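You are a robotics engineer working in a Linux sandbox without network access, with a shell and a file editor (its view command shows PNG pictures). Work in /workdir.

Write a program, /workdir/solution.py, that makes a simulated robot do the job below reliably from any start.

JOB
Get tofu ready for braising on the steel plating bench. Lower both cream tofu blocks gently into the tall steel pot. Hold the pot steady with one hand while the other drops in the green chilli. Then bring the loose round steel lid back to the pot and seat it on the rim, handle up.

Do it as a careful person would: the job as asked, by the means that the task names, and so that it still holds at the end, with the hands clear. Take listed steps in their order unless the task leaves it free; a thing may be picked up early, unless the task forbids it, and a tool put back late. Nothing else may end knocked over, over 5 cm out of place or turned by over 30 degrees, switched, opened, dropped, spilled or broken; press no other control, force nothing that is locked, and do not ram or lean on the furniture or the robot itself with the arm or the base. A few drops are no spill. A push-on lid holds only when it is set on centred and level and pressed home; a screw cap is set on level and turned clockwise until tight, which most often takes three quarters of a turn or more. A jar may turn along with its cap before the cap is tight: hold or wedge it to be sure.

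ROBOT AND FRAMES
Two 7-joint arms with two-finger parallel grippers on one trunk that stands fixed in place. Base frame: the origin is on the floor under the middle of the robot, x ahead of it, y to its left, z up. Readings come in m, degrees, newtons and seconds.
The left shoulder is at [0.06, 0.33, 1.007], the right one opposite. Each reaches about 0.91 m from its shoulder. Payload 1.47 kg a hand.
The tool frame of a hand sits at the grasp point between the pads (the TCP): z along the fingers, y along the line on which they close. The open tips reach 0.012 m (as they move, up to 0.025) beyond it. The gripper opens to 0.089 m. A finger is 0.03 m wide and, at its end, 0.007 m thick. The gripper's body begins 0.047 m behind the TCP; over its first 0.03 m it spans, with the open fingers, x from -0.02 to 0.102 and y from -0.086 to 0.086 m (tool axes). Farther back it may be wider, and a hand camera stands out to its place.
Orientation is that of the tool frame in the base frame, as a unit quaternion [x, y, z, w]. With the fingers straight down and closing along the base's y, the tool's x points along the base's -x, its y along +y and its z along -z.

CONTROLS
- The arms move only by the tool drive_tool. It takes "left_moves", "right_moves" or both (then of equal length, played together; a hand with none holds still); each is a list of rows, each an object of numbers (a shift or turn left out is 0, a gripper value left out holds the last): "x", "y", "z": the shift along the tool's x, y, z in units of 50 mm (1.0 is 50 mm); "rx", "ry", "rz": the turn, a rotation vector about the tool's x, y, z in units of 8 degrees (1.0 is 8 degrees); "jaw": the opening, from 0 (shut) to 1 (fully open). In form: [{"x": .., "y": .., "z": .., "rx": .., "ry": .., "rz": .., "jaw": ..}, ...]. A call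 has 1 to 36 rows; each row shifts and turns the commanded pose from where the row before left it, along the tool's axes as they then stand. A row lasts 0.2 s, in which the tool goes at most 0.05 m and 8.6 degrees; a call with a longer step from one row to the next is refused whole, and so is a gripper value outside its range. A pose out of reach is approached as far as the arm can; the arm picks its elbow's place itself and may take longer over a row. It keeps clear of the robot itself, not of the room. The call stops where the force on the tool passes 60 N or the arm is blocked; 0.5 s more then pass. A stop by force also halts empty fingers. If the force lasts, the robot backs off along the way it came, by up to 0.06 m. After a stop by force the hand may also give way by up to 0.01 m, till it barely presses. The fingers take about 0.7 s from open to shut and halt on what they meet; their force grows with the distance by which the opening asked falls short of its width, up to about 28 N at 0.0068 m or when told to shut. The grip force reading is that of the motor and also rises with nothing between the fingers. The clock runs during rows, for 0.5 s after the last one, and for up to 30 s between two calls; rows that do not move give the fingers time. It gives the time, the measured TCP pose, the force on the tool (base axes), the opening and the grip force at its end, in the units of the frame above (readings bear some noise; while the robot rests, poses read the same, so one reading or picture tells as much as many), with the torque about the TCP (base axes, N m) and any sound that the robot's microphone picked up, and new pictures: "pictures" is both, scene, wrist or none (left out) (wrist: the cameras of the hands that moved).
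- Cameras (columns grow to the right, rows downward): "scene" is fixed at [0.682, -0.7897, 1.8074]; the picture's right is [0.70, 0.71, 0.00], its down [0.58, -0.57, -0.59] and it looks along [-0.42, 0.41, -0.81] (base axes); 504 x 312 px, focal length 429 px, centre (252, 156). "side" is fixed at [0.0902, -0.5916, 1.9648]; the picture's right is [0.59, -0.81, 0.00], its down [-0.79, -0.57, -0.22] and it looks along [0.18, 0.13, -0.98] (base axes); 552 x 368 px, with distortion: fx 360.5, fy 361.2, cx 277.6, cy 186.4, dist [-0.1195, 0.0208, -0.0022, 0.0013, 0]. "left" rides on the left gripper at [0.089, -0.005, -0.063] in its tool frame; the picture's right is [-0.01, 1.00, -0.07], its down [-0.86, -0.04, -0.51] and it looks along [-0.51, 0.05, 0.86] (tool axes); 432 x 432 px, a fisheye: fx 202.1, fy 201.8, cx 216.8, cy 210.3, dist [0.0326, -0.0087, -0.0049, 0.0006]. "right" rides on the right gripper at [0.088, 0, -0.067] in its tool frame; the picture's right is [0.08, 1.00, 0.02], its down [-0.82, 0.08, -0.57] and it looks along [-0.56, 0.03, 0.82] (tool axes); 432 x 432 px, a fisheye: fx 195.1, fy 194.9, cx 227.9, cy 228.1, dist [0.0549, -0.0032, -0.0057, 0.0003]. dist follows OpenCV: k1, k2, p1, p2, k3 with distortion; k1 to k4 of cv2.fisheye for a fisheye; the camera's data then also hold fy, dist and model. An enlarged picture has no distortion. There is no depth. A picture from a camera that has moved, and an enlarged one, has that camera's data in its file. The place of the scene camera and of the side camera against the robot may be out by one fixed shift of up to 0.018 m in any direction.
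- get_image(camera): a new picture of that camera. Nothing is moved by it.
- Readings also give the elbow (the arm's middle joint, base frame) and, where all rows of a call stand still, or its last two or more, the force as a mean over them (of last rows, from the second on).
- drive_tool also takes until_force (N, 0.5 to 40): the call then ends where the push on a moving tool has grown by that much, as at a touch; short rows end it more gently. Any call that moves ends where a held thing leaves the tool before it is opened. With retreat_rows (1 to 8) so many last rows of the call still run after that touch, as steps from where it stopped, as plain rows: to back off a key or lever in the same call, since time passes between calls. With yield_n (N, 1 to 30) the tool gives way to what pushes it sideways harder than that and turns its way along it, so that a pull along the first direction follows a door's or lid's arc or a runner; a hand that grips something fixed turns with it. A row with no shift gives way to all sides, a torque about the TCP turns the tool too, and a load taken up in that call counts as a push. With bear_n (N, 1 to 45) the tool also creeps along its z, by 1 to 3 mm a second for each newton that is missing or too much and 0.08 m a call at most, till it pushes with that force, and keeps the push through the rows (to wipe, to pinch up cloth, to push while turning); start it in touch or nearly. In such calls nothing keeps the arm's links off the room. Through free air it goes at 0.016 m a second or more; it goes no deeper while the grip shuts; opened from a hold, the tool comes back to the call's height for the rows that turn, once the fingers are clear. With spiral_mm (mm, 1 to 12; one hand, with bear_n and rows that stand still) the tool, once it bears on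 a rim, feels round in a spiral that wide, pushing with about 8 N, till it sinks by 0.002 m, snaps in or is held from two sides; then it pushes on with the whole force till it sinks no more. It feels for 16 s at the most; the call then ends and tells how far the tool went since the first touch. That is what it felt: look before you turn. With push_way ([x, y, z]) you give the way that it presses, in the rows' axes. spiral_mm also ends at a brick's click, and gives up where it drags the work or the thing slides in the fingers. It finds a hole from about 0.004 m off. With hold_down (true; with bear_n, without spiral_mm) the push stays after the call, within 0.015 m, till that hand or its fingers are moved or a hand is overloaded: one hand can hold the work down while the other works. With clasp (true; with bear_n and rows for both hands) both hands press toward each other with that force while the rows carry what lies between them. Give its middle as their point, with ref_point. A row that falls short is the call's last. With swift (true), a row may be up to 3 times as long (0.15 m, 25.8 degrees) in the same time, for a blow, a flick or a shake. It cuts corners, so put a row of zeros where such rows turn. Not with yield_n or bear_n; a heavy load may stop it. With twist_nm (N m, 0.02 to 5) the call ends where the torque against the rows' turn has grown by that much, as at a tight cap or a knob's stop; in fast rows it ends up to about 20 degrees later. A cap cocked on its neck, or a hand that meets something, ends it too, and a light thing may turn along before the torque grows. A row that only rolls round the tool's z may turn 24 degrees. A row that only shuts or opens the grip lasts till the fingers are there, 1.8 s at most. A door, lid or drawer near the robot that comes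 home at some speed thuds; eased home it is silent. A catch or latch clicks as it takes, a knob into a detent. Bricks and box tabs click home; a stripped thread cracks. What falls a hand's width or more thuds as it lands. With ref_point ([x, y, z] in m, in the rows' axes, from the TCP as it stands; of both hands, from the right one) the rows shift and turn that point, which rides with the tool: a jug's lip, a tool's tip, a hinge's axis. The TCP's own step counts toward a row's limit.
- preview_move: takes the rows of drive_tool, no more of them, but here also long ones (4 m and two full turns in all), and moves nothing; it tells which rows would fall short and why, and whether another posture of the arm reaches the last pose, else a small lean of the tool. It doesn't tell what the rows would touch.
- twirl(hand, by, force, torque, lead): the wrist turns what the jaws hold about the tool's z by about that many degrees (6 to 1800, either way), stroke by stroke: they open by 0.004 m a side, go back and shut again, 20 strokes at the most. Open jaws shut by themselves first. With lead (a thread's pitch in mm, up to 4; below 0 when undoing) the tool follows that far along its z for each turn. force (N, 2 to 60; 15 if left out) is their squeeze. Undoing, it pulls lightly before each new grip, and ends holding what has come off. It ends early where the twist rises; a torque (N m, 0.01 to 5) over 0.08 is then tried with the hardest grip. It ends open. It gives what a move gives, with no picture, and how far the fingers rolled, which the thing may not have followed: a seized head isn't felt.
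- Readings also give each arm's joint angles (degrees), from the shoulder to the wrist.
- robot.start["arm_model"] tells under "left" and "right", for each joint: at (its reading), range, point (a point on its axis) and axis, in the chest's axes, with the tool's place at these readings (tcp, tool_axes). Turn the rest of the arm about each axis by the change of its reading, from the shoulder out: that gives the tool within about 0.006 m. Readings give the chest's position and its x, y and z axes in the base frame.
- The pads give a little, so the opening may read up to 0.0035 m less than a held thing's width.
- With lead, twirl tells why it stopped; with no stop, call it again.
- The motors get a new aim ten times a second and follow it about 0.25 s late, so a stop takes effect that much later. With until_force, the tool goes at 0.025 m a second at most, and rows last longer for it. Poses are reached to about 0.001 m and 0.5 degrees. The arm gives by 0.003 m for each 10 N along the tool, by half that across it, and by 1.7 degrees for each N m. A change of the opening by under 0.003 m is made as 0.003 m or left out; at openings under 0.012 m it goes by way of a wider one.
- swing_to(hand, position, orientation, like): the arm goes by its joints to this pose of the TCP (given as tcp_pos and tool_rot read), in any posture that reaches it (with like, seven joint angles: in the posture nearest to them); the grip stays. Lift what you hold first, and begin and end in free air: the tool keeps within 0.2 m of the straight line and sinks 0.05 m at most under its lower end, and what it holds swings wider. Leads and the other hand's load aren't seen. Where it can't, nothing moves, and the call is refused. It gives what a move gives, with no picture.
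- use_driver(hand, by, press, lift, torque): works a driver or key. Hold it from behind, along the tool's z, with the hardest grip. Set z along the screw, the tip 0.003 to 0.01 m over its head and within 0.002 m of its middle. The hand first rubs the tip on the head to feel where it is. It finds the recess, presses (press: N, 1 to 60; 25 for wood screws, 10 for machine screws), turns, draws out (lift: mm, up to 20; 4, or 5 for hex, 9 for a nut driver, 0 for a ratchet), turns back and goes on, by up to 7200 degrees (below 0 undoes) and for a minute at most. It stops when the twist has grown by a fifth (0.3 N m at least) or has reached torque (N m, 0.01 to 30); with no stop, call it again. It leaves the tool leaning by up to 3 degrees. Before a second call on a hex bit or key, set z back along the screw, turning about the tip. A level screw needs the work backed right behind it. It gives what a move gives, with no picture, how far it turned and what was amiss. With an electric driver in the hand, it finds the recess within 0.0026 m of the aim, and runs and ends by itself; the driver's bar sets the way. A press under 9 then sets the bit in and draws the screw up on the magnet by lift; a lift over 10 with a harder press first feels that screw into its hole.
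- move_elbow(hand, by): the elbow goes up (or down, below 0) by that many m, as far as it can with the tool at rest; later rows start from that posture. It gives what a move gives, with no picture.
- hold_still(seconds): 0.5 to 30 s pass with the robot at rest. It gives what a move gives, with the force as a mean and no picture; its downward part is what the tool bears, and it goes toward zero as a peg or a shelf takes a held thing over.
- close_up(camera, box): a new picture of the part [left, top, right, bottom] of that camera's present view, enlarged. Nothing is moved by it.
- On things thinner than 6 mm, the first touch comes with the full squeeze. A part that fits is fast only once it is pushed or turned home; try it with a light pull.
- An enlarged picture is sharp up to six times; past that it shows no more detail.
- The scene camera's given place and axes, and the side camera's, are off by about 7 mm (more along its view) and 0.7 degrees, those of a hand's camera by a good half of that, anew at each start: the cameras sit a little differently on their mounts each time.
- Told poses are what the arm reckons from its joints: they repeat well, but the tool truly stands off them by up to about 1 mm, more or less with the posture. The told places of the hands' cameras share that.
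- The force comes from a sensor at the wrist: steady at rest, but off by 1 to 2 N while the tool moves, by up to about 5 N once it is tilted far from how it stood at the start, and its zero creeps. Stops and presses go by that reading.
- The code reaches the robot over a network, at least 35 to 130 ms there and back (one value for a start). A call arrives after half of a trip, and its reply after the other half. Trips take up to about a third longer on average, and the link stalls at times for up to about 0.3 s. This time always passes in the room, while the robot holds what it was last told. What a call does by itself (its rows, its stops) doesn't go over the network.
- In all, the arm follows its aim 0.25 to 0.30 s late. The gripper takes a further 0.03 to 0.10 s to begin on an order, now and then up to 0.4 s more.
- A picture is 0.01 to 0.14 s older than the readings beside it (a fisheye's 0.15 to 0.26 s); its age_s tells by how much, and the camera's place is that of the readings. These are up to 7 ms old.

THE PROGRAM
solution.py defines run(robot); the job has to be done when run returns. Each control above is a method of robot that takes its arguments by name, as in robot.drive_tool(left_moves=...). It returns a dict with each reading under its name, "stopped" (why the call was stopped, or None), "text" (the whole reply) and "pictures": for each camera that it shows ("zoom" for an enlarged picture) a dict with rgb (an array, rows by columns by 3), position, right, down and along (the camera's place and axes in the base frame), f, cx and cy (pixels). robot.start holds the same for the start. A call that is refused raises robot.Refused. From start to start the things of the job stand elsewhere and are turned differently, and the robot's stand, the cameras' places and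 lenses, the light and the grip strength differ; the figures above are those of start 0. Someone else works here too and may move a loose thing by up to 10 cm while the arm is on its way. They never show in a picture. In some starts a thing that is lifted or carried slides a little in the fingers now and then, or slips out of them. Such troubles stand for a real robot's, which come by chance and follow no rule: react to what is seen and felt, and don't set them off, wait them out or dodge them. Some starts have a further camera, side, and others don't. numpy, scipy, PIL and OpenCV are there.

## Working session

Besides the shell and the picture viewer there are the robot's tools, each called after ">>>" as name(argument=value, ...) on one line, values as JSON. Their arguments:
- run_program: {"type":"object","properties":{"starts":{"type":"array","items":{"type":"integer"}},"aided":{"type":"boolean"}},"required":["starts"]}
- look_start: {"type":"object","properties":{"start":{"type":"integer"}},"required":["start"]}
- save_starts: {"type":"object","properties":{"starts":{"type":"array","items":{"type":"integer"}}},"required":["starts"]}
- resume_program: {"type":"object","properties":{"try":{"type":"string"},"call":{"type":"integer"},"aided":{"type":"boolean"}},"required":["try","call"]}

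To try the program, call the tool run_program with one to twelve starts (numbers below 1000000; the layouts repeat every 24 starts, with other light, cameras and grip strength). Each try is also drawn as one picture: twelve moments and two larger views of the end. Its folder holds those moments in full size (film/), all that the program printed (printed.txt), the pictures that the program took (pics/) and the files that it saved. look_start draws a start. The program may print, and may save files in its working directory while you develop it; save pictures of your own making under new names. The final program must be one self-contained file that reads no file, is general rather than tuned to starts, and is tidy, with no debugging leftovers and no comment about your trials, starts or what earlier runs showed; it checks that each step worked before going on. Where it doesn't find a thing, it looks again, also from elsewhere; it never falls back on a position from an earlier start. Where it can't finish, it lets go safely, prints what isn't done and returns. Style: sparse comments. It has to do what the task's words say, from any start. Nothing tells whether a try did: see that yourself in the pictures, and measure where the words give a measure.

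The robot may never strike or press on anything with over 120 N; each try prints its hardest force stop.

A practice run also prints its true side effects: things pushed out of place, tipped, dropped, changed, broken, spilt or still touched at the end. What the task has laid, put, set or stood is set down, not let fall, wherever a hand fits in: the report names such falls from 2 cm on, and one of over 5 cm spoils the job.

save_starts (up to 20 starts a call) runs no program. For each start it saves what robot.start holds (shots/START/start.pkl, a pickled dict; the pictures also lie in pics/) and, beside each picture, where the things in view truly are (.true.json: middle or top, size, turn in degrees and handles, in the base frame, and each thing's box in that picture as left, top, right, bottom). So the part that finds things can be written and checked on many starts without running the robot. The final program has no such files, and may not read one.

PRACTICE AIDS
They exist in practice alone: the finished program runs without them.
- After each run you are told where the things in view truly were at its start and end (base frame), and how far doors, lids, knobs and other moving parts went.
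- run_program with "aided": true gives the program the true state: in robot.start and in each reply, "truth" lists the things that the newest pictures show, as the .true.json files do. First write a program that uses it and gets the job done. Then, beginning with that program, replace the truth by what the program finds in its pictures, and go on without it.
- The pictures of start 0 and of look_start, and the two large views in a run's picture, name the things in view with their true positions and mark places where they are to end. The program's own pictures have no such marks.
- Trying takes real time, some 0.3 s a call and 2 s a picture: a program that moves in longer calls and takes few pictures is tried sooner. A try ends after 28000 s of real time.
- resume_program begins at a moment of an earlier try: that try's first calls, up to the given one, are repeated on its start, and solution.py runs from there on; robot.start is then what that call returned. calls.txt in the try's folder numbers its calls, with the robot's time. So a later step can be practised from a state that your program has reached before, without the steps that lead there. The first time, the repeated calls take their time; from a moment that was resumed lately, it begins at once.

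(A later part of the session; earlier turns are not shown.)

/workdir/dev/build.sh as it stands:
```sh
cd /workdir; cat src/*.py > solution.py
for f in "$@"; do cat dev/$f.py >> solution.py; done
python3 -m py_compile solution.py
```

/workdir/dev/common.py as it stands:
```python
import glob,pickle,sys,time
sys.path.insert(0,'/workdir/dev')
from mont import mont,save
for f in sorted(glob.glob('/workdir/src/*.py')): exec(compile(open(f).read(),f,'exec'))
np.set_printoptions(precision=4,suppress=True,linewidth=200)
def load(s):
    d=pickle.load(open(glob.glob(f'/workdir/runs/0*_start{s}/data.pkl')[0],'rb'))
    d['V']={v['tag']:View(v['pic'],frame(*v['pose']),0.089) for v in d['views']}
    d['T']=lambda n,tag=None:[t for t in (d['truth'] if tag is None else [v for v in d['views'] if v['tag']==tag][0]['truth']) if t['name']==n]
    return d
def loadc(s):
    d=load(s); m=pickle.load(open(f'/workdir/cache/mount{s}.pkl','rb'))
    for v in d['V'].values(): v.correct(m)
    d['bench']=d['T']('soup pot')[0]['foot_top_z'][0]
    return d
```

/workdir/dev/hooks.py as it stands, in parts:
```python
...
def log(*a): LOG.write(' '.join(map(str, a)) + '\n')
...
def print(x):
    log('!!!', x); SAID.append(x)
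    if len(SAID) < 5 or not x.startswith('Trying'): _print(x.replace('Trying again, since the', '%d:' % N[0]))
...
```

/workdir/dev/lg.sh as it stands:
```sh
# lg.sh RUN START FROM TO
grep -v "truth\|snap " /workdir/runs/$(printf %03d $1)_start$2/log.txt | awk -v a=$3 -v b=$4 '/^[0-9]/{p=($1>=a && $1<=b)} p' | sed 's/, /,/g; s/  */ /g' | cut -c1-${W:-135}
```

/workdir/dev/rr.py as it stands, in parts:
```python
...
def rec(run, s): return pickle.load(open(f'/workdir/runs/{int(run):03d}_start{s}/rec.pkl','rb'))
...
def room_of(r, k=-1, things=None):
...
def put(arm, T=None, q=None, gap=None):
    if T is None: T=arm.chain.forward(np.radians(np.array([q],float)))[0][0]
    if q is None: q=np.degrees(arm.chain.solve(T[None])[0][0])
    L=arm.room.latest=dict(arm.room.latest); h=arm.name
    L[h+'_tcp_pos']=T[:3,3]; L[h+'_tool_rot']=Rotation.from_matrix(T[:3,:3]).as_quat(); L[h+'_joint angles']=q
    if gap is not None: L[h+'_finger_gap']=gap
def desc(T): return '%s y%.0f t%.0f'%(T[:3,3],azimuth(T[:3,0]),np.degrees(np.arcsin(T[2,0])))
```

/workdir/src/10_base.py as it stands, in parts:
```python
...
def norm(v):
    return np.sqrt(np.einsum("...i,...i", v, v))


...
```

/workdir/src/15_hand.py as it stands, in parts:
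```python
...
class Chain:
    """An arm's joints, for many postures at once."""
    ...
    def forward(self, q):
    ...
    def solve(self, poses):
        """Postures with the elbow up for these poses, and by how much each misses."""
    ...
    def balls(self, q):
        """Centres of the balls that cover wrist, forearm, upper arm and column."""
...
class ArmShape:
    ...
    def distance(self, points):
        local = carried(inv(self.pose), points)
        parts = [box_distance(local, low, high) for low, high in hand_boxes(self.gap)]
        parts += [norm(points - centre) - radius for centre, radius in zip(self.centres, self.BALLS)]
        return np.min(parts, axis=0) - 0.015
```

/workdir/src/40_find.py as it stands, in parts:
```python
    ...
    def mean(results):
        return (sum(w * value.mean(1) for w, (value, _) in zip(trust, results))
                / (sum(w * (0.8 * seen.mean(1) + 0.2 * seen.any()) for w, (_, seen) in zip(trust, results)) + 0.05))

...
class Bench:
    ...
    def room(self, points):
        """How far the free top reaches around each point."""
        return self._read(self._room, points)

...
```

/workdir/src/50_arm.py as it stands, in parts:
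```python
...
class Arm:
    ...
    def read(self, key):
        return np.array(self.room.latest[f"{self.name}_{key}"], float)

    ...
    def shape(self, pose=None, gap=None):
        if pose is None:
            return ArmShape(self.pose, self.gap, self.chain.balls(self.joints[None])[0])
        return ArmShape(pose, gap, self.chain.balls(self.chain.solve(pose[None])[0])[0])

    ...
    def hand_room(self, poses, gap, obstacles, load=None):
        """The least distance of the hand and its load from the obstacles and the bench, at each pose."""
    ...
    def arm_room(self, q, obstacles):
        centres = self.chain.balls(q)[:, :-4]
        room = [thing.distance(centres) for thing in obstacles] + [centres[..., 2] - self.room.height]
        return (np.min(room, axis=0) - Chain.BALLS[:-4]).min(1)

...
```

```bash
cd /workdir; sed -n 25,118p src/15_hand.py
```

```text
    return np.array(boxes)


@functools.lru_cache(maxsize=None)
def hand_points(gap):
    points = []
    for low, high in hand_boxes(gap):
        counts = np.maximum(np.round((high - low) / (0.009 if high[2] > 0 else 0.022)).astype(int) + 1, 2)
        grid = np.stack(choices(*map(np.linspace, low, high, counts)), -1)
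        points.append(grid[box_distance(grid, low, high) > -1e-6])
    return np.vstack(points)


def box_distance(points, low, high):
    d = np.maximum(low - points, points - high)
    return norm(np.maximum(d, 0)) + np.minimum(d.max(-1), 0)


class Chain:
    """An arm's joints, for many postures at once."""
    STRETCH = 0.649
    BALLS = np.array([0.045] * 3 + [0.05] * 2 + [0.055] * 6 + [0.07] * 7)

    def __init__(self, start, hand):
        model = start["arm_model"][hand]
        chest, axes = np.array(start["chest position"]), np.array(start["chest axes"])
        self.at, (self.low, self.high) = np.radians(model["at"]), np.radians(model["range"]).T
        self.points, self.axes = chest + np.array(model["point"]) @ axes, unit(np.array(model["axis"]) @ axes)
        self.tool = frame(chest + np.array(model["tcp"]) @ axes, turn(rotvec((np.array(model["tool_axes"]) @ axes).T)))
        self.shoulder = self.points[0]
        self.outward = np.sign(self.shoulder[1])

    def forward(self, q):
        T, points, axes = np.tile(np.eye(4), (len(q), 1, 1)), [], []
        for point, axis, angle in zip(self.points, self.axes, (q - self.at).T):
            points.append(T[:, :3, :3] @ point + T[:, :3, 3])
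            axes.append(T[:, :3, :3] @ axis)
            R = turn(np.outer(angle, axis))
            T = T @ frame(point - R @ point, R)
        return T @ self.tool, np.stack(points, 1), np.stack(axes, 1)

    def improve(self, q, poses, pull=0.0):
        """One step toward the poses; pull draws the elbow up. Also gives the miss before the step."""
        T, points, axes = self.forward(q)
        miss = np.c_[poses[:, :3, 3] - T[:, :3, 3], 0.25 * rotvec(poses[:, :3, :3] @ T[:, :3, :3].swapaxes(1, 2))]
        Jt = np.concatenate([np.cross(axes, T[:, None, :3, 3] - points), 0.25 * axes], axis=2)
        J, drift = Jt.swapaxes(1, 2), (-pull * q * [0, 0, 0.6, 0, 0.1, 0, 0])[..., None]
        step = (drift + Jt @ np.linalg.solve(J @ Jt + 1e-4 * np.eye(6), miss[..., None] - J @ drift))[..., 0]
        return q + step * np.minimum(1, 0.4 / (np.abs(step).max(1, keepdims=True) + 1e-9)), norm(miss)

    def solve(self, poses):
        """Postures with the elbow up for these poses, and by how much each misses."""
        q = np.tile([0, 0.1, 0, 1.4, 0, 1.3, 0], (len(poses), 1))
        q[:, 0] = np.radians(azimuth(poses[:, :3, 3] - 0.25 * poses[:, :3, 2] - self.shoulder)) * self.axes[0, 2]
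        T, _, axes = self.forward(q)
        q[:, 6] = (rotvec(poses[:, :3, :3] @ T[:, :3, :3].swapaxes(1, 2)) * axes[:, 6]).sum(1)
        for i in range(23):
            q, miss = self.improve(q, poses, i < 16)
            q[:, 6] = wrap(q[:, 6], 2 * np.pi)
        return q, miss

    def track(self, q, path):
        """The postures along a path that begins at q, or None if the arm can't follow it."""
        postures = [q[None]]
        for pose in path[:, None]:
            q = postures[-1]
            for _ in range(6):
                q, miss = self.improve(q, pose)
                if miss < 0.001:
                    break
            if miss > 0.001 or (q < self.low + 0.03).any() or (q > self.high - 0.03).any():
                return None
            postures.append(q)
        return np.vstack(postures[1:])

    def strain(self, q, miss):
        """0 for an easy posture, more near a limit, infinite where the arm can't."""
        slack = np.degrees(np.minimum(q - self.low, self.high - q).min(1))
        spare = self.STRETCH - norm(self.forward(q)[1][:, 5] - self.shoulder)
        cramp = np.clip(np.abs(q[:, 4]) - 1.0, 0, None)
        return np.where(miss < 0.001, tight(slack, 4, 35) / 2 + tight(spare, 0.004, 0.04) / 2 + cramp, np.inf)

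    def balls(self, q):
        """Centres of the balls that cover wrist, forearm, upper arm and column."""
        T, points, axes = self.forward(q)
        shoulder, elbow, wrist = points[:, 0], points[:, 3], points[:, 5]
        out = 0.04 * self.outward * axes[:, 5]
        centres = [T[:, :3, 3] - d * T[:, :3, 2] for d in (0.19, 0.23, 0.27)] + [wrist, wrist + out]
        centres += [elbow + t * (wrist - elbow) + side for t in (0.25, 0.5, 0.75) for side in (0, out)]
        centres += [shoulder + t * (elbow - shoulder) for t in (0.33, 0.66, 1)]
        centres += [shoulder + s * 0.03 * axes[:, 1] for s in (1, -1)] + [shoulder - d * UP for d in (0.08, 0.16)]
        return np.stack(centres, 1)
```

```bash
cd /workdir; grep -l "move_elbow" runs/*/calls.txt | head; grep -n "class Bench" -A62 src/40_find.py | cut -d- -f2- | cut -c1-170; ls runs/118_start251/film | tr '\n' ' '
```

```text
124:class Bench:
    """The top's height, its front edge, and where other things stand on it."""
    HALF, STEP, CLUTTER_HEIGHT = 0.72, 0.004, 0.13

    def __init__(self, views, pot, lid, things):
        self.height = pot.foot[2]
        self.grid = level_grid(pot.foot, self.HALF, self.STEP)
        layers, seen = seen_from_above(views, self.grid, pot)
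        self.inward, self.edge = self._front_edge(layers, pot)
        behind = self.grid @ self.inward > self.edge
        busy = layers[..., BUSY]
        mirrors_pot = norm(self.grid - pot.foot) < 0.17
        plain = busy < np.percentile(busy[behind & (seen > 0.3)], 15) + np.where(mirrors_pot, 0.34, 0.19)
        plain &= layers[..., LIGHT] * (seen + 0.1) > 0.55 * seen
        known = np.min([thing.distance(self.grid) for thing in things + [pot]], axis=0) < 0.025
        known |= ndimage.binary_dilation(seen < 0.5, iterations=2) & (norm(self.grid - pot.foot) < 0.2)
        labels, _ = ndimage.label(ndimage.binary_opening(behind & (plain | known), iterations=3))
        middle = len(labels) // 2
        free = (labels == labels[middle, middle]) | (behind & (lid.distance(self.grid) < 0.02))
        holes, n = ndimage.label(~free)
        free |= (np.bincount(holes.ravel(), minlength=n + 1) * self.STEP**2 < 0.0012)[holes]
        clutter = ndimage.binary_opening(~free & behind, iterations=4)
        self._room = self.STEP * ndimage.distance_transform_edt(free)
        self._clutter = self.STEP * (ndimage.distance_transform_edt(~clutter) - ndimage.distance_transform_edt(clutter))

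    def _front_edge(self, layers, pot):
        best = (-np.inf,)
        facing = azimuth(pot.foot)
        for yaw in np.arange(facing - 80, facing + 80, 0.5):
            way = np.radians(2 * (yaw + 90))
            agree = layers[..., 0] * np.cos(way) + layers[..., 1] * np.sin(way)
            votes, bins = np.histogram((pot.foot - self.grid) @ heading(yaw), 60, (0.03, 0.39), weights=agree)
            best = max(best, (votes.max(), yaw, bins[votes.argmax()] + 0.003))
        return heading(best[1]), pot.foot @ heading(best[1]) - best[2]

    def _read(self, table, points):
        cells = np.clip(np.round((points - self.grid[0, 0]) / self.STEP).astype(int), 0, len(table) - 1)
        return table[cells[..., 0], cells[..., 1]]

    def room(self, points):
        """How far the free top reaches around each point."""
        return self._read(self._room, points)

    def distance(self, points):
        aside, above = self._read(self._clutter, points), points[..., 2] - self.height - self.CLUTTER_HEIGHT
        return np.hypot(np.maximum(aside, 0), np.maximum(above, 0)) + np.minimum(np.maximum(aside, above), 0)

00_0s.png 01_30s.png 02_88s.png 03_119s.png 04_146s.png 05_172s.png 06_220s.png 07_262s.png 08_308s.png 09_370s.png 10_457s.png 11_514s.png 
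```

View /workdir/runs/118_start251/film.png

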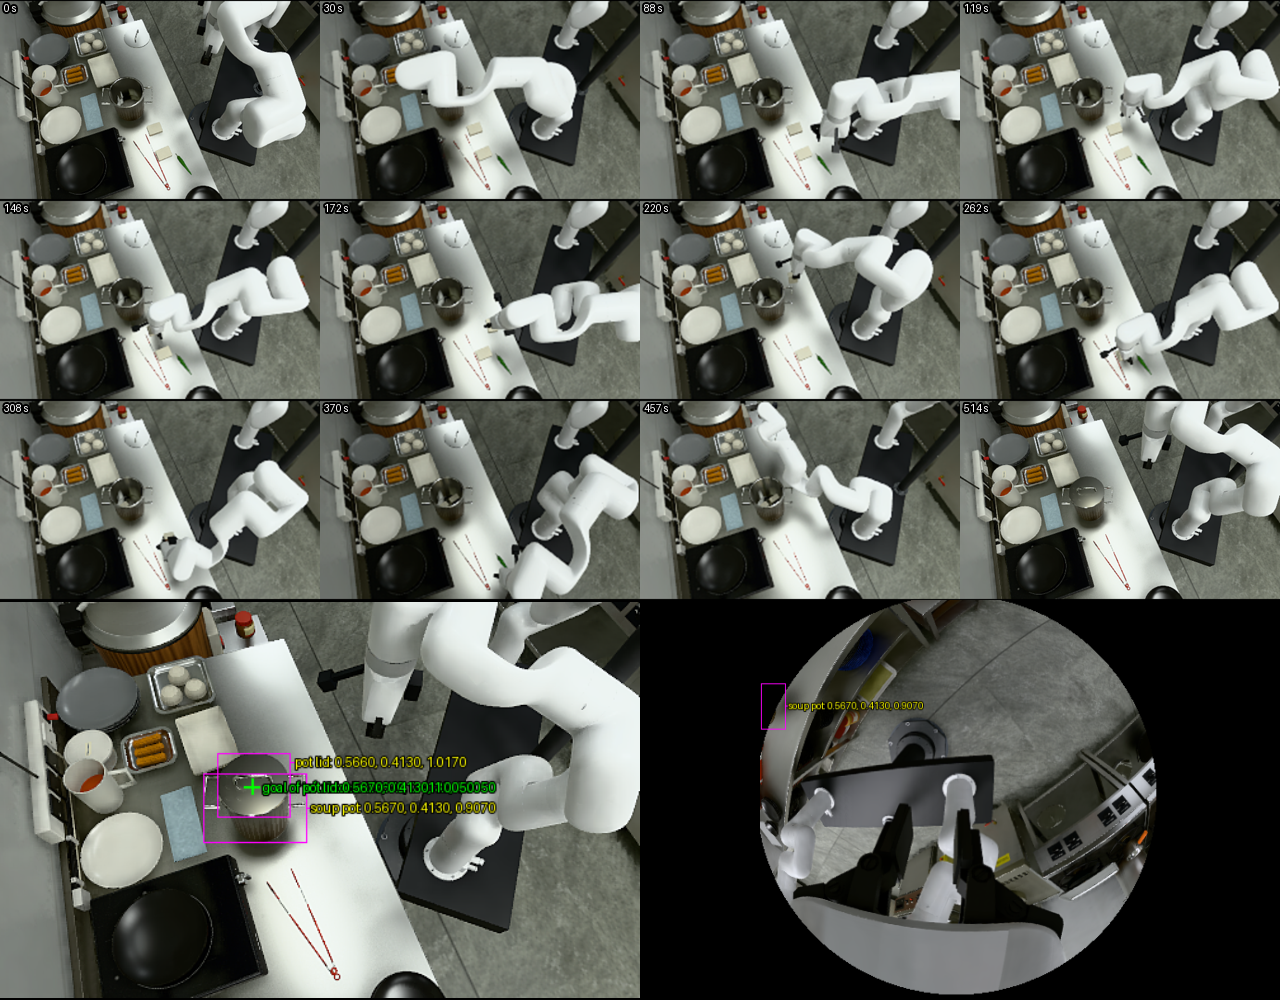

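```bash
cd /workdir/dev; cat > t_251.py <<'E'
from rr import *
r=rec(118,251); room=room_of(r,35)
q=np.radians([[-7,77,78,55,-54,62,-38]]); a=room.near
B=a.chain.balls(q)[0]
for b,R in zip(B,Chain.BALLS): print(b,R,[round(float(t.distance(b)-R),3) for t in (room.pot,room.bench)])
print(a.chain.forward(q)[1])
E
python3 t_251.py; cd ..; python3 - <<'E'
import re,glob,numpy as np
for d in sorted(glob.glob('/workdir/runs/11[578]_*/log.txt')):
    Q=[(int(m.group(1)),m.group(2),[int(x) for x in m.group(3).split(',')]) for m in re.finditer(r'(?m)^(\d+) \S+ \S+ ([lr])\[.* q\[([^]]*)\]',open(d).read())]
    if not Q: continue
    near=max('lr',key=lambda h:sum(x[1]==h for x in Q))
    q3=np.array([abs(x[2][2]) for x in Q if x[1]==near])
    print(d.split('/')[-2],q3.max(),(q3>45).mean().round(2),end=' | ')
E
bash dev/lg.sh 118 247 190 212 | grep -v "find\|fit\|squeeze" | cut -c1-150
```

```text
[0.703 0.046 1.056] 0.045 [0.271, 0.128]
[0.699 0.067 1.09 ] 0.045 [0.26, 0.144]
[0.695 0.087 1.124] 0.045 [0.253, 0.165]
[0.642 0.117 1.073] 0.05 [0.187, 0.133]
[0.67  0.144 1.06 ] 0.05 [0.167, 0.097]
[0.425 0.265 1.065] 0.055 [0.068, 0.221]
[0.452 0.292 1.052] 0.055 [0.038, 0.188]
[0.497 0.216 1.068] 0.055 [0.091, 0.169]
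[0.524 0.242 1.055] 0.055 [0.056, 0.135]
[0.57  0.166 1.07 ] 0.055 [0.126, 0.142]
[0.597 0.193 1.058] 0.055 [0.099, 0.108]
[0.156 0.325 1.025] 0.07 [0.227, 0.272]
[0.253 0.32  1.044] 0.07 [0.147, 0.298]
[0.352 0.314 1.063] 0.07 [0.077, 0.269]
[0.056 0.36  1.007] 0.07 [0.314, 0.224]
[0.064 0.3   1.007] 0.07 [0.319, 0.283]
[0.06  0.33  0.927] 0.07 [0.314, 0.246]
[0.06  0.33  0.847] 0.07 [0.314, 0.246]
[[[0.06  0.33  1.007]
  [0.06  0.33  1.007]
  [0.343 0.365 1.073]
  [0.352 0.314 1.063]
  [0.642 0.117 1.073]
  [0.642 0.117 1.073]
  [0.708 0.026 1.022]]]
115_start192 103 0.12 | 115_start193 123 0.14 | 115_start195 130 0.17 | 115_start200 136 0.3 | 115_start204 136 0.27 | 115_start210 99 0.13 | 115_start215 144 0.32 | 117_start217 104 0.13 | 117_start218 134 0.27 | 117_start220 129 0.12 | 117_start221 104 0.36 | 117_start222 143 0.17 | 117_start225 106 0.21 | 117_start226 138 0.22 | 117_start229 121 0.12 | 117_start230 134 0.18 | 117_start232 78 0.16 | 117_start237 106 0.16 | 117_start238 118 0.19 | 118_start226 104 0.19 | 118_start238 129 0.24 | 118_start243 126 0.22 | 118_start247 123 0.07 | 118_start250 100 0.15 | 118_start251 110 0.17 | 118_start255 130 0.09 | 118_start257 125 0.27 | 118_start259 124 0.29 | 118_start260 76 0.19 | 192 377s hold_pot/travel l[0.2553,-0.3269,1.0595] F[1.5,0.1,1.0] g29.7/0.1 q[19,42,73,117,26,-40,36] 
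193 378s hold_pot/travel l[0.2596,-0.3333,1.0056] F[1.0,0.4,0.9] g29.7/0.2 q[28,34,61,111,48,-24,30] 
197 384s hold_pot/feel/move l[0.2668,-0.386,0.9779] F[0.1,0.0,0.8] g29.7/0.0 q[45,40,45,98,46,-20,33] 
198 385s hold_pot/jaw l[0.2668,-0.3855,0.9774] F[1.1,-0.7,1.5] g8.8/27.8 q[45,40,45,98,46,-20,33] 
 NOROUTE
199 390s drop_in/travel r[0.326,-0.5105,1.1315] F[0.3,-0.2,0.0] g14.0/1.6 q[-49,-22,2,111,16,100,-121] 
200 393s drop_in/travel r[0.3254,-0.5114,1.1501] F[0.4,-0.2,0.0] g14.0/1.3 q[-52,-22,3,108,17,102,-117] 
201 394s drop_in/travel r[0.3255,-0.5113,1.15] F[0.5,-0.4,0.0] g14.0/1.2 q[-52,-22,3,108,17,102,-117] 
202 395s drop_in/travel r[0.3255,-0.5113,1.1501] F[0.4,-0.3,0.1] g14.0/1.6 q[-52,-22,3,108,17,102,-117] 
 NOROUTE
203 400s drop_in/travel r[0.3255,-0.5113,1.1501] F[0.4,-0.3,0.1] g14.0/1.3 q[-52,-22,3,108,17,102,-117] 
204 405s drop_in/travel r[0.3278,-0.5121,1.3503] F[0.2,-0.3,0.3] g14.0/1.4 q[-52,-22,6,76,12,107,-21] 
205 406s drop_in/travel r[0.3278,-0.5119,1.3503] F[0.4,-0.2,0.2] g14.0/1.1 q[-52,-22,6,76,12,107,-22] 
206 407s drop_in/travel r[0.3278,-0.5119,1.3503] F[0.3,-0.4,0.3] g14.0/1.5 q[-52,-22,6,76,12,107,-22] 
!!! Trying again,since the right arm found no way.
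207 408s recovering/clear_hands/withdraw/jaw l[0.2667,-0.3853,0.9774] F[0.6,-0.1,1.0] g45.1/0.0 q[45,40,45,98,46,-20,33] 
208 410s recovering/clear_hands/withdraw/move l[0.257,-0.3336,1.0056] F[0.9,0.2,1.0] g45.1/0.1 q[31,31,57,112,44,-22,37] 
209 416s recovering/clear_hands/withdraw/park/travel l[0.3296,0.331,1.2441] F[0.1,0.5,-0.4] g45.1/0.1 q[38,-32,-20,95,-11,114,26] 
210 424s recovering/clear_hands/set_down/travel r[0.5836,-0.3596,1.0081] F[0.6,-0.2,0.2] g14.0/0.7 q[-17,9,15,99,-2,71,-134] 
211 426s recovering/clear_hands/set_down/travel r[0.5829,-0.3597,0.894] F[0.4,-0.1,0.5] g14.0/1.4 q[-20,15,18,111,-5,54,-132] 
212 429s recovering/clear_hands/set_down/feel/move r[0.585,-0.3587,0.8523] F[0.4,-0.3,0.3] g13.6/0.8 q[-19,19,17,113,-7,48,-130] TOUCH
```

```bash
cd /workdir; sed -n '199,201p' runs/118_start247/calls.txt | cut -c1-300; cd dev; cat > t_247.py <<'E'
from rr import *
r=rec(118,247)
for k,sn in enumerate(r['snaps']):
    if sn['where']=='hold_pot': break
room=room_of(r,k); a=room.near
put(room.far,q=[45,40,45,98,46,-20,33],gap=.009)
print(room.pot.foot, desc(room.far.pose)); print(room.far.pose)
O=room.far.shape()
for i,(name,q0,path,q1) in enumerate(r['follows']):
    if name=='right' and abs(q1[0]+51)<3.5 and abs(q1[1]+22)<2:
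        print(i,q0,q1,len(path),desc(path[0]),desc(path[-1]))
        T=a.chain.forward(np.radians([q1]))[0]
        print('   at',desc(T[0]),a.hand_room(T,.014,[O]),a.arm_room(np.radians([q1]),[O]))
        if len(path)>30: print([(desc(p),round(float(a.hand_room(p[None],.014,[O])[0]),3)) for p in path[::4]])
E
python3 t_247.py | cut -c1-700; sed -n 124,140p ../src/15_hand.py;  sed -n 9,25p ../src/15_hand.py
```

```text
199 390.3 s drive_tool
200 393.3 s drive_tool
201 394.2 s drive_tool
[ 0.334 -0.494  0.827] [ 0.268 -0.388  0.981] y15 t-9
[[ 0.954  0.26   0.152  0.268]
 [ 0.253 -0.424 -0.87  -0.388]
 [-0.162  0.868 -0.47   0.981]
 [ 0.     0.     0.     1.   ]]
57 [ -63.6  -15.6   -2.   105.5   11.8   98.7 -123.3] [ -49.6  -22.2    2.1  111.8   16.6  100.2 -121.6] 11 [ 0.268 -0.613  1.132] y61 t16 [ 0.336 -0.477  1.081] y80 t20
   at [ 0.326 -0.511  1.132] y75 t19 [0.17] [0.049]
58 [ -49.6  -22.2    2.1  111.8   16.6  100.2 -121.6] [ -52.5  -22.2    3.6  108.9   17.9  102.4 -117.9] 38 [ 0.326 -0.51   1.155] y70 t19 [ 0.321 -0.506  1.081] y-140 t20
   at [ 0.325 -0.512  1.15 ] y71 t19 [0.169] [0.048]
[('[ 0.326 -0.51   1.155] y70 t19', 0.168), ('[ 0.325 -0.51   1.248] y49 t19', 0.164), ('[ 0.325 -0.509  1.341] y27 t19', 0.137), ('[ 0.324 -0.509  1.411] y4 t19', 0.113), ('[ 0.324 -0.508  1.411] y-25 t19', 0.122), ('[ 0.323 -0.508  1.411] y-54 t19', 0.116), ('[ 0.322 -0.507  1.388] y-80 t20', 0.128), ('[ 0.322 -0.507  1.293] y-98 t20', 0.145), ('[ 0.321 -0.506  1.199] y-117 t20', 0.159), ('[ 0.321 -0.506  1.104] y-135 t20', 0.079)]
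59 [ -52.5  -22.2    3.6  108.9   17.9  102.4 -117.9] [ -52.5  -22.2    3.6  108.9   17.9  102.4 -117.9] 5 [ 0.334 -0.495  1.15 ] y66 t19 [ 0.342 -0.479  1.081] y60 t20
   at [ 0.325 -0.512  1.15 ] y71 t19 [0.169] [0.048]
60 [ -52.5  -22.2    3.6  108.9   17.9  102.4 -117.9] [ -52.5  -22.2    3.6  108.9   17.9  102.4 -117.9] 8 [ 0.33  -0.506  1.15 ] y65 t19 [ 0.347 -0.482  1.081] y40 t20
   at [ 0.325 -0.512  1.15 ] y71 t19 [0.169] [0.048]
61 [ -52.5  -22.2    3.6  108.9   17.9  102.4 -117.9] [-52.4 -22.1   6.4  76.5  12.1 107.9 -22. ] 42 [ 0.326 -0.511  1.175] y71 t19 [ 0.332 -0.511  1.081] y-100 t20
   at [ 0.328 -0.513  1.35 ] y-19 t19 [0.121] [0.047]
[('[ 0.326 -0.511  1.175] y71 t19', 0.169), ('[ 0.326 -0.511  1.275] y71 t19', 0.169), ('[ 0.326 -0.511  1.35 ] y64 t19', 0.168), ('[ 0.327 -0.511  1.35 ] y34 t19', 0.151), ('[ 0.328 -0.511  1.35 ] y4 t19', 0.118), ('[ 0.329 -0.511  1.35 ] y-26 t19', 0.128), ('[ 0.33  -0.511  1.35 ] y-55 t20', 0.123), ('[ 0.331 -0.511  1.35 ] y-85 t20', 0.14), ('[ 0.332 -0.511  1.301] y-100 t20', 0.157), ('[ 0.332 -0.511  1.203] y-100 t20', 0.157), ('[ 0.332 -0.511  1.105] y-100 t20', 0.094)]
62 [-52.4 -22.1   6.4  76.5  12.1 107.9 -22. ] [-52.4 -22.1   6.4  76.5  12.1 107.9 -22. ] 28 [ 0.328 -0.512  1.328] y-19 t19 [ 0.33  -0.477  1.081] y100 t20
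   at [ 0.328 -0.513  1.35 ] y-19 t19 [0.121] [0.047]
@dataclass
class ArmShape:
    """An arm as an obstacle for the other one, with the margin that the robot keeps."""
    pose: np.ndarray
    gap: float
    centres: np.ndarray
    BALLS = Chain.BALLS + np.repeat([0, 0.025, 0.01], [5, 9, 4])

    def distance(self, points):
        local = carried(inv(self.pose), points)
        parts = [box_distance(local, low, high) for low, high in hand_boxes(self.gap)]
        parts += [norm(points - centre) - radius for centre, radius in zip(self.centres, self.BALLS)]
        return np.min(parts, axis=0) - 0.015

def hand_boxes(gap):
    """The hand as boxes in tool axes: pads, fingers, knuckles, body, then camera and fittings."""
    g, tip = gap / 2, tip_reach(gap)
    knuckle = 0.057 + 0.35 * gap
    boxes = []
    for side in (1, -1):
        for x, y, z in [(0.016, (g, g + 0.007), (tip - 0.042, tip)),
                        (0.010, (g, g + 0.015), (tip - 0.056, tip - 0.008)),
                        (0.014, (g, knuckle), (-0.090, tip - 0.050))]:
            y = sorted(side * np.array(y))
            boxes.append(([-x, y[0], z[0]], [x, y[1], z[1]]))
    boxes += [([-0.034, -0.054, -0.160], [0.034, 0.054, -0.048]),
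              ([0.072, -0.021, -0.108], [0.113, 0.021, -0.062]),
              ([0.034, -0.008, -0.142], [0.098, 0.008, -0.100]),
              ([-0.059, -0.022, -0.127], [-0.034, 0.022, -0.084]),
              ([-0.042, -0.057, -0.185], [0.042, 0.042, -0.160])]
    return np.array(boxes)
```

```bash
cd /workdir/dev; cat >> t_247.py <<'E'
print('----')
q=np.radians([[-52.5,-22.2,3.6,108.9,17.9,102.4,-117.9]]); B=a.chain.balls(q)[0]
D=norm(B[:,None]-O.centres[None])-Chain.BALLS[:,None]-Chain.BALLS[None]
for k in np.argsort(D.ravel())[:6]: i,j=divmod(k,len(B)); print(i,j,D[i,j].round(3),B[i],O.centres[j])
print((O.distance(B)-Chain.BALLS))
# elbow sag statistics
import re
ch={}
for d in sorted(glob.glob('/workdir/runs/11[578]_*/log.txt')):
    try: st=pickle.load(open(d.replace('log.txt','rec.pkl'),'rb'))['start']
    except Exception: continue
    Q=[(int(m.group(1)),m.group(3),[int(x) for x in m.group(4).split(',')],m.group(2)) for m in re.finditer(r'(?m)^(\d+) \S+ (\S+) ([lr])\[.* q\[([^]]*)\]',open(d).read())]
    near=max('lr',key=lambda h:sum(x[1]==h for x in Q)); c=Chain(st,{'l':'left','r':'right'}[near])
    Q=[x for x in Q if x[1]==near]; q=np.radians([x[2] for x in Q]); T,P,_=c.forward(q); P0=c.forward(c.solve(T)[0])[1]
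    sag=P0[:,3,2]-P[:,3,2]; dev=norm(P0[:,3]-P[:,3]); k=sag.argmax()
    print(d.split('/')[-2],'sag max %.2f dev max %.2f  share sag>.03 %.2f'%(sag.max(),dev.max(),(sag>.03).mean()),Q[k][0],Q[k][3],Q[k][2])
E
python3 t_247.py | sed -n '/----/,$p' | cut -c1-200
```

```text
----
14 3 0.051 [ 0.084 -0.312  1.007] [ 0.159 -0.172  1.071]
11 3 0.063 [ 0.048 -0.313  1.103] [ 0.159 -0.172  1.071]
14 4 0.065 [ 0.084 -0.312  1.007] [ 0.171 -0.152  1.038]
14 0 0.075 [ 0.084 -0.312  1.007] [ 0.239 -0.223  1.07 ]
11 4 0.093 [ 0.048 -0.313  1.103] [ 0.171 -0.152  1.038]
14 1 0.096 [ 0.084 -0.312  1.007] [ 0.233 -0.188  1.089]
[0.275 0.313 0.351 0.307 0.31  0.193 0.208 0.214 0.227 0.253 0.261 0.048 0.082 0.139 0.023 0.075 0.073 0.107]
115_start192 sag max 0.13 dev max 0.26  share sag>.03 0.09 79 advance/rearrange/pick/squeeze/jaw [-85, -63, 103, 119, 15, 61, 98]
115_start193 sag max 0.15 dev max 0.29  share sag>.03 0.09 59 advance/rearrange/pick/feel/move [-78, -59, 106, 151, 29, 0, 59]
115_start195 sag max 0.15 dev max 0.29  share sag>.03 0.07 82 advance/rearrange/pick/squeeze/jaw [-74, -63, 100, 129, 26, 39, 73]
115_start200 sag max 0.09 dev max 0.23  share sag>.03 0.18 63 advance/rearrange/pick/move [-74, -45, 93, 146, 17, 11, 53]
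115_start204 sag max 0.15 dev max 0.29  share sag>.03 0.09 164 advance/rearrange/pick/feel/move [-69, -61, 95, 143, 17, 41, 84]
115_start210 sag max 0.07 dev max 0.20  share sag>.03 0.08 63 advance/rearrange/pick/feel/move [-91, -40, 99, 153, -1, -5, 65]
115_start215 sag max 0.12 dev max 0.26  share sag>.03 0.26 63 advance/rearrange/pick/feel/move [-74, -54, 99, 146, -7, 4, 86]
117_start217 sag max 0.14 dev max 0.28  share sag>.03 0.08 60 advance/rearrange/pick/squeeze/jaw [-78, -57, 104, 153, 17, -2, 68]
117_start218 sag max 0.10 dev max 0.21  share sag>.03 0.16 160 hold_pot/locate/inspect/look/travel [-85, 58, 111, 67, -47, 122, -99]
117_start220 sag max 0.11 dev max 0.23  share sag>.03 0.04 83 advance/rearrange/pick/feel/move [-82, -57, 105, 122, 8, 50, 96]
117_start221 sag max 0.04 dev max 0.15  share sag>.03 0.07 169 advance/lower/feel/move [-92, -33, 61, 133, 21, 69, 104]
117_start222 sag max 0.08 dev max 0.20  share sag>.03 0.09 129 advance/rearrange/set_down/feel/move [-59, 59, 70, 94, -17, 89, 62]
117_start225 sag max 0.16 dev max 0.33  share sag>.03 0.13 73 advance/rearrange/pick/travel [-68, -62, 92, 150, 50, 16, 33]
117_start226 sag max 0.12 dev max 0.25  share sag>.03 0.15 194 advance/rearrange/pick/feel/move [-97, -58, 109, 125, 33, 17, 48]
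117_start229 sag max 0.15 dev max 0.30  share sag>.03 0.08 58 advance/rearrange/pick/move [-73, -61, 96, 141, 54, 21, 27]
117_start230 sag max 0.18 dev max 0.34  share sag>.03 0.10 258 drop_in/feel/move [-105, 73, 121, 132, -55, 100, -84]
117_start232 sag max 0.11 dev max 0.18  share sag>.03 0.06 172 advance/strip/move [-58, 74, 73, 84, -7, 70, -93]
117_start237 sag max 0.17 dev max 0.32  share sag>.03 0.18 58 advance/rearrange/pick/move [-107, -65, 88, 153, 48, 27, 38]
117_start238 sag max 0.24 dev max 0.33  share sag>.03 0.11 151 advance/strip/shed/jaw [-85, 90, 97, 105, -35, 71, -63]
118_start226 sag max 0.11 dev max 0.25  share sag>.03 0.09 66 advance/rearrange/pick/travel [-77, -50, 89, 149, 36, 14, 36]
118_start238 sag max 0.21 dev max 0.31  share sag>.03 0.11 214 advance/strip/regrip/feel/move [-77, 84, 92, 105, -8, 65, -78]
118_start243 sag max 0.18 dev max 0.31  share sag>.03 0.16 79 advance/rearrange/pick/feel/move [-69, -69, 97, 131, 34, 44, 69]
118_start247 sag max 0.12 dev max 0.26  share sag>.03 0.04 77 advance/rearrange/pick/feel/move [-90, -56, 98, 132, 15, 46, 87]
118_start250 sag max 0.09 dev max 0.22  share sag>.03 0.10 63 advance/rearrange/pick/feel/move [-88, -44, 100, 151, 12, 2, 61]
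118_start251 sag max 0.09 dev max 0.26  share sag>.03 0.11 26 take_stock/seek/inspect/look/travel [29, -61, -45, 135, -33, 81, -21]
118_start255 sag max 0.10 dev max 0.25  share sag>.03 0.06 320 advance/rearrange/pick/travel [-72, -49, 88, 147, 27, 16, 44]
118_start257 sag max 0.11 dev max 0.26  share sag>.03 0.07 54 advance/rearrange/pick/travel [-68, -52, 85, 149, 33, 18, 39]
118_start259 sag max 0.28 dev max 0.40  share sag>.03 0.23 200 pick/feel/move [15, -92, -79, 163, -63, 76, -43]
118_start260 sag max 0.16 dev max 0.33  share sag>.03 0.17 161 locate/inspect/look/travel [-92, -68, 62, 98, 47, 111, 84]
```

```bash
cd /workdir; cat > dev/x_el.py <<'E'

def run(robot):
    st = robot.start
    np.set_printoptions(precision=3, suppress=True)
    h = min(("left", "right"), key=lambda h: st[h + "_tcp_pos"][2])
    print(h, st["clock"], st[h + "_elbow"], st[h + "_joint angles"], st[h + "_tcp_pos"])
    for by in (0.3, 0.1, 0.02):
        try:
            r = robot.move_elbow(hand=h, by=by)
            print(by, r["clock"], r["stopped"], r[h + "_elbow"], r[h + "_joint angles"], r[h + "_tcp_pos"], r["text"].splitlines()[0][:200])
        except robot.Refused as e:
            print(by, "refused", e)
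E
bash dev/build.sh x_el; bash dev/lg.sh 118 259 186 200 | grep -v "find\|fit\|squeeze" | cut -c1-150;  bash dev/lg.sh 118 243 68 79 | grep -v "find\|fit\|squeeze" | cut -c1-150
```

```text
187 401s restore/locate/inspect/look/travel r[0.6783,-0.2941,1.05] F[-0.5,0.1,0.7] g34.0/0.0 q[2,29,10,64,-20,85,90] 
191 409s locate/inspect/look/travel r[0.271,-0.4084,1.0488] F[-0.5,0.2,0.8] g34.0/0.0 q[-8,-58,1,148,-12,84,70] 
195 417s pick/travel r[0.2807,-0.4772,0.9072] F[0.6,-0.8,0.1] g34.0/0.1 q[19,-92,-66,159,-52,82,-40] 
199 419s pick/move r[0.281,-0.4785,0.8811] F[0.7,-0.8,-0.2] g34.0/0.0 q[17,-92,-71,160,-56,79,-42] 
200 421s pick/feel/move r[0.2811,-0.479,0.8485] F[0.6,-1.0,-0.1] g34.0/0.1 q[15,-92,-79,163,-63,76,-43] 
68 152s advance/rearrange/set_down/let_go/jaw r[0.5064,-0.2261,0.8387] F[0.0,0.3,0.0] g81.6/0.1 q[-24,11,37,129,-9,42,-10] 
69 154s advance/rearrange/set_down/let_go/move r[0.5065,-0.2266,0.8995] F[0.0,0.2,0.1] g81.6/0.1 q[-25,3,38,125,-2,52,-15] 
70 156s advance/locate/inspect/look/travel r[0.4466,-0.2576,1.0528] F[0.1,0.3,-0.2] g81.6/0.1 q[-23,-31,25,133,22,63,-35] 
 skewer [-0.0661 1. 0.27 0.272 ]
74 166s advance/rearrange/pick/travel r[0.5,-0.2135,0.9088] F[-0.2,-0.1,0.1] g61.6/0.1 q[-65,-67,89,130,30,50,66] 
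78 168s advance/rearrange/pick/move r[0.501,-0.2122,0.8834] F[0.0,0.0,0.0] g61.6/0.1 q[-67,-68,92,131,32,47,67] 
79 171s advance/rearrange/pick/feel/move r[0.5015,-0.2123,0.8503] F[0.0,-0.1,0.1] g61.6/0.0 q[-69,-69,97,131,34,44,69] 
```

>>> resume_program(try="118_start251", call=229)

```text
start 251: the program ran to its end; ended at 461 s after 3 calls; force stops 0; side effects: none; picture: runs/119_start251/film.png
truly, at the start (base frame, m): tofu block middle [0.403, 0.486, 0.832]; soup pot middle [0.568, 0.412, 0.907], turned 22.0 degrees; tofu block middle [0.32, 0.586, 0.832]; chilli middle [0.216, 0.6, 0.827], turned -34.0 degrees; pot lid middle [0.72, -0.048, 0.837], turned -79.0 degrees
truly, at the end (base frame, m): tofu block middle [0.585, 0.442, 0.857]; soup pot middle [0.567, 0.413, 0.907], turned 22.0 degrees; tofu block middle [0.55, 0.384, 0.857]; chilli middle [0.56, 0.419, 0.831], turned 152.0 degrees; pot lid middle [0.72, -0.048, 0.837], turned -79.0 degrees; steamed bun middle [0.916, 0.1, 0.836]; dinner plate middle [0.717, 0.102, 0.663], turned 161.0 degrees; bun tray middle [0.967, 0.097, 0.827], turned -140.0 degrees; steamed bun middle [0.988, 0.071, 0.836]; dinner plate middle [0.717, 0.102, 0.652], turned 166.0 degrees; dinner plate middle [0.716, 0.101, 0.641], turned -20.0 degrees; takeaway tray middle [0.79, 0.263, 0.841], turned -47.0 degrees; steamed bun middle [0.973, 0.147, 0.836]; takeaway tray middle [0.79, 0.263, 0.835], turned -47.0 degrees; dinner plate middle [0.717, 0.102, 0.63], turned 125.0 degrees; dinner plate middle [0.717, 0.101, 0.619], turned -73.0 degrees
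truly, parts that move: induction plate heat dial turns from 210 (shut) to 0 (open) degrees: 210 at the start, 210 to 210 on the way, 210 at the end; microwave time dial turns from 0 (shut) to 330 (open) degrees: 0 at the start, 0 to 0 on the way, 0 at the end; rice cooker lid latch turns from 0 (shut) to 20 (open) degrees: -0 at the start, -0 to -0 on the way, -0 at the end
left 456.7 [0.348, 0.31, 1.0782] [-6.2, 73.7, 77.1, 53.0, -51.3, 65.6, -38.7] [0.7207, -0.044, 0.9204]
0.3 458.5 None [0.316, 0.2559, 1.14] [11.7, 54.0, 22.7, 55.3, 7.9, 56.2, -60.4] [0.7208, -0.0433, 0.9199] clock: 458.5
0.1 459.5 None [0.316, 0.2559, 1.14] [11.7, 53.9, 22.7, 55.3, 7.7, 56.2, -60.3] [0.7209, -0.0437, 0.9206] clock: 459.5
0.02 460.5 None [0.316, 0.2559, 1.14] [11.7, 53.9, 22.7, 55.3, 7.7, 56.2, -60.3] [0.7209, -0.0437, 0.9207] clock: 460.5
```

```bash
cd /workdir; grep -E "^[0-9]" runs/118_start255/log.txt | awk '{print $3}' | cut -d/ -f1-3 | uniq -c | awk '{printf "%s:%s ", $2,$1}' | sed 's/advance\///g' | cut -c1-3000; echo; grep -n "travel" src/72_tongs.py
```

```text
park/swing:1 sweep/swing:5 take_stock/seek/inspect:6 take_stock/seek/leads:1 take_stock/seek/inspect:2 take_stock/seek/leads:1 take_stock/seek/inspect:1 take_stock/seek/leads:1 take_stock/seek/inspect:2 take_stock/seek/leads:1 take_stock/seek/inspect:1 take_stock/seek/leads:1 take_stock/seek/inspect:1 take_stock/locate/inspect:1 sweep/swing:5 take_stock/seek/inspect:7 take_stock/seek/leads:1 take_stock/seek/inspect:2 take_stock/seek/leads:1 take_stock/seek/inspect:2 take_stock/seek/leads:1 take_stock/seek/inspect:2 take_stock/seek/leads:1 take_stock/seek/inspect:4 take_stock/seek/leads:1 take_stock/seek/inspect:2 take_stock/locate/inspect:1 sweep/swing:5 take_stock/seek/inspect:6 take_stock/seek/leads:1 take_stock/seek/inspect:2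 take_stock/seek/leads:1 take_stock/seek/inspect:1 take_stock/seek/leads:1 take_stock/seek/inspect:2 take_stock/seek/leads:1 take_stock/seek/inspect:2 take_stock/seek/leads:1 take_stock/seek/inspect:2 take_stock/locate/inspect:1 measure/touch_bench/travel:2 measure/touch_bench/move:1 measure/touch_bench/feel:5 measure/touch_bench/move:1 locate/inspect:1 rearrange/pick:5 rearrange/lift:1 rearrange/set_down:4 locate/inspect:3 lower/pick:5 lower/lift:1 lower/hover_over_pot:2 lower/feel:2 lower/let_go:2 landed_in_pot/locate/inspect:1 locate/inspect:1 rearrange/pick:5 rearrange/lift:1 rearrange/set_down:4 locate/inspect:1 lower/pick:5 lower/lift:1 lower/hover_over_pot:2 lower/feel:2 lower/let_go:2 landed_in_pot/locate/inspect:1 locate/inspect/look:1 pick/travel:1 pick/move:1 pick/feel/move:1 pick/squeeze/jaw:5 lift/move:1 hold_pot/locate/inspect:1 hold_pot/travel:1 hold_pot/feel/move:1 hold_pot/jaw:1 drop_in/travel:1 drop_in/feel/move:1 drop_in/let_go/jaw:1 drop_in/let_go/move:1 drop_in/withdraw/jaw:1 drop_in/withdraw/move:1 drop_in/withdraw/park:1 landed_in_pot/locate/inspect:1 locate/inspect/look:1 pick/travel:1 pick/move:1 pick/feel/move:1 pick/jaw:1 lift/move:1 seat_lid/travel:1 seat_lid/feel/move:5 seat_lid/let_go/jaw:1 seat_lid/let_go/move:1 locate/inspect/look:1 swing:1 

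249:    near.travel(raised(hold, 0.035), step=0.015)
253:    far.travel(clamp @ frame(-0.06 * UP), gap=0.055)
271:        near.travel(raised(back.pose, 0.075))
```

```bash
cd /workdir; grep -v truth runs/118_start255/log.txt | awk '/touch_bench/{exit} {print}' | grep "find\|fit\|snap\|mount" | cut -c1-110 | sed 's/take_stock\///; s/  */ /g' | head -75
```

```text
 snap 0 sweep
 snap 1 sweep
 snap 2 sweep
 snap 3 sweep
 snap 4 sweep
 mount [-3.2 3.45 10.91 -0.06 0.29 0.22]
 find tongs [ 0.9148 -0.2191 0.8132] y200 =1.47 | [-0.0451 -0.9498 0.8132] y221 =0.50
 find tofu block [ 0.5316 -0.3437 0.8132] y134 h30 =0.98 | [ 0.6243 -0.2513 0.8132] y135 h30 =0.93 | [ 0.4
 snap 5 seek/inspect/look
 find tofu block [ 0.5321 -0.3425 0.8132] y133 h30 =1.28
 find tofu block [ 0.5316 -0.3437 0.8132] y134 h30 =0.98 | [ 0.6243 -0.2513 0.8132] y135 h30 =0.93 | [ 0.4
 snap 6 seek/inspect/look
 find tofu block [ 0.6246 -0.2518 0.8132] y136 h30 =1.31
 find chilli [ 0.5292 -0.2238 0.8132] y175 =1.32 | [ 0.3722 -0.8314 0.8132] y41 =0.93 | [ 0.2356 -1.0038 
 snap 7 seek/inspect/look
 find chilli [ 0.5346 -0.2258 0.8132] y175 =1.87
 find lid [0.7742 0.0523 0.8132] y6 =0.46 | [ 0.7671 -0.0074 0.8132] y4 =0.37 | [ 0.1796 -0.9286 0.8132] y
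 snap 8 seek/inspect/look
 find lid [0.7671 0.079 0.8132] y1 =0.13
 snap 9 seek/inspect/look
 find lid [ 0.7459 -0.0021 0.8132] y90 =0.20
 snap 10 seek/inspect/look
 find lid [ 0.169 -0.9278 0.8132] y127 =0.37
 snap 11 seek/leads/look
 find lid [ 0.6934 -0.6049 0.8132] y132 =0.27 | [ 0.5077 -0.2346 0.8132] y174 =0.25 | [ 0.4854 -0.4484 0.
 snap 12 seek/inspect/look
 find lid [ 0.6721 -0.5817 0.8132] y133 =0.20
 snap 13 seek/inspect/look
 find lid [ 0.5155 -0.2282 0.8132] y174 =0.18
 snap 14 seek/leads/look
 find lid [ 0.1825 -0.9233 0.8132] y135 =0.36 | [ 0.4441 -0.6407 0.8132] y157 =0.34 | [ 0.4641 -0.8424 0.
 snap 15 seek/inspect/look
 find lid [ 0.4494 -0.6343 0.8132] y139 =0.24
 snap 16 seek/leads/look
 find lid [ 0.7488 -0.4065 0.8132] y44 =0.27 | [ 0.2241 -0.4988 0.8132] y170 =0.21 | [ 0.3908 -0.7008 0.8
 snap 17 seek/inspect/look
 find lid [ 0.7117 -0.4239 0.8132] y43 =0.18
 snap 18 seek/inspect/look
 find lid [ 0.2149 -0.5054 0.8132] y9 =0.15
 snap 19 seek/leads/look
 find lid [ 0.5176 -0.2226 0.8132] y172 =0.28 | [ 0.5997 -0.0381 0.8132] y43 =0.24 | [ 0.3314 -0.2973 0.8
 snap 20 seek/inspect/look
 find lid [ 0.576 -0.0478 0.8132] y32 =0.12
 snap 21 seek/leads/look
 find lid [ 0.0023 -0.7086 0.8132] y136 =0.36 | [ 0.1797 -0.9243 0.8132] y129 =0.35 | [ 0.468 -0.8432 0.
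 snap 22 seek/inspect/look
 find lid [ 0.004 -0.7078 0.8132] y132 =0.81
 snap 23 locate/inspect/look
 find pot [ 0.466 -0.5378 0.8132] y146 =0.74 | [ 0.5928 -0.4678 0.8132] y132 =0.23
 fit tofu block [ 0.533 -0.3445 0.8132] y-48 h30 =0.93 d [ 0.9 -2. 0. ] s1.000
 fit tofu block [ 0.5316 -0.3437 0.8132] y-46 h30 =0.98 d [-0.5 -1.2 0. ] s1.000
 fit tofu block [ 0.6242 -0.2513 0.8132] y-45 h30 =0.93 d [-0.4 0.5 0. ] s1.000
 fit chilli [ 0.5298 -0.2239 0.8132] y175 =1.32 d [-4.8 1.9 0. ] s1.000
 fit lid [-0.0002 -0.7119 0.8132] y-43 =0.16 d [-4.2 -4.1 0. ] s1.000
 snap 24 sweep
 snap 25 sweep
 snap 26 sweep
 snap 27 sweep
 snap 28 sweep
 mount [-3.35 3.88 11.07 -0.07 0.3 0.29]
 find tongs [ 0.9151 -0.22 0.8134] y200 =1.50 | [ 0.853 -1.1348 0.8134] y227 =0.69
 find tofu block [ 0.5318 -0.3443 0.8134] y134 h30 =0.96 | [ 0.6247 -0.2521 0.8134] y135 h30 =0.91 | [ 0.5
 snap 29 seek/inspect/look
 find tofu block [ 0.5317 -0.3439 0.8134] y134 h30 =1.26
 find tofu block [ 0.5318 -0.3443 0.8134] y134 h30 =0.96 | [ 0.6247 -0.2521 0.8134] y135 h30 =0.91 | [ 0.5
 snap 30 seek/inspect/look
 find tofu block [ 0.6241 -0.2518 0.8134] y137 h30 =1.31
 find chilli [ 0.53 -0.2245 0.8134] y175 =1.32 | [ 0.236 -1.0031 0.8134] y224 =0.92 | [ 0.3723 -0.8315 
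 snap 31 seek/inspect/look
 find chilli [ 0.5341 -0.2263 0.8134] y175 =1.88
 find lid [0.7716 0.0533 0.8134] y11 =0.44 | [ 0.7684 -0.0053 0.8134] y5 =0.37 | [ 0.1797 -0.9283 0.8134] 
 snap 32 seek/inspect/look
 find lid [0.765 0.0802 0.8134] y4 =0.17
 snap 33 seek/inspect/look
 find lid [0.7512 0.0099 0.8134] y88 =0.29
```

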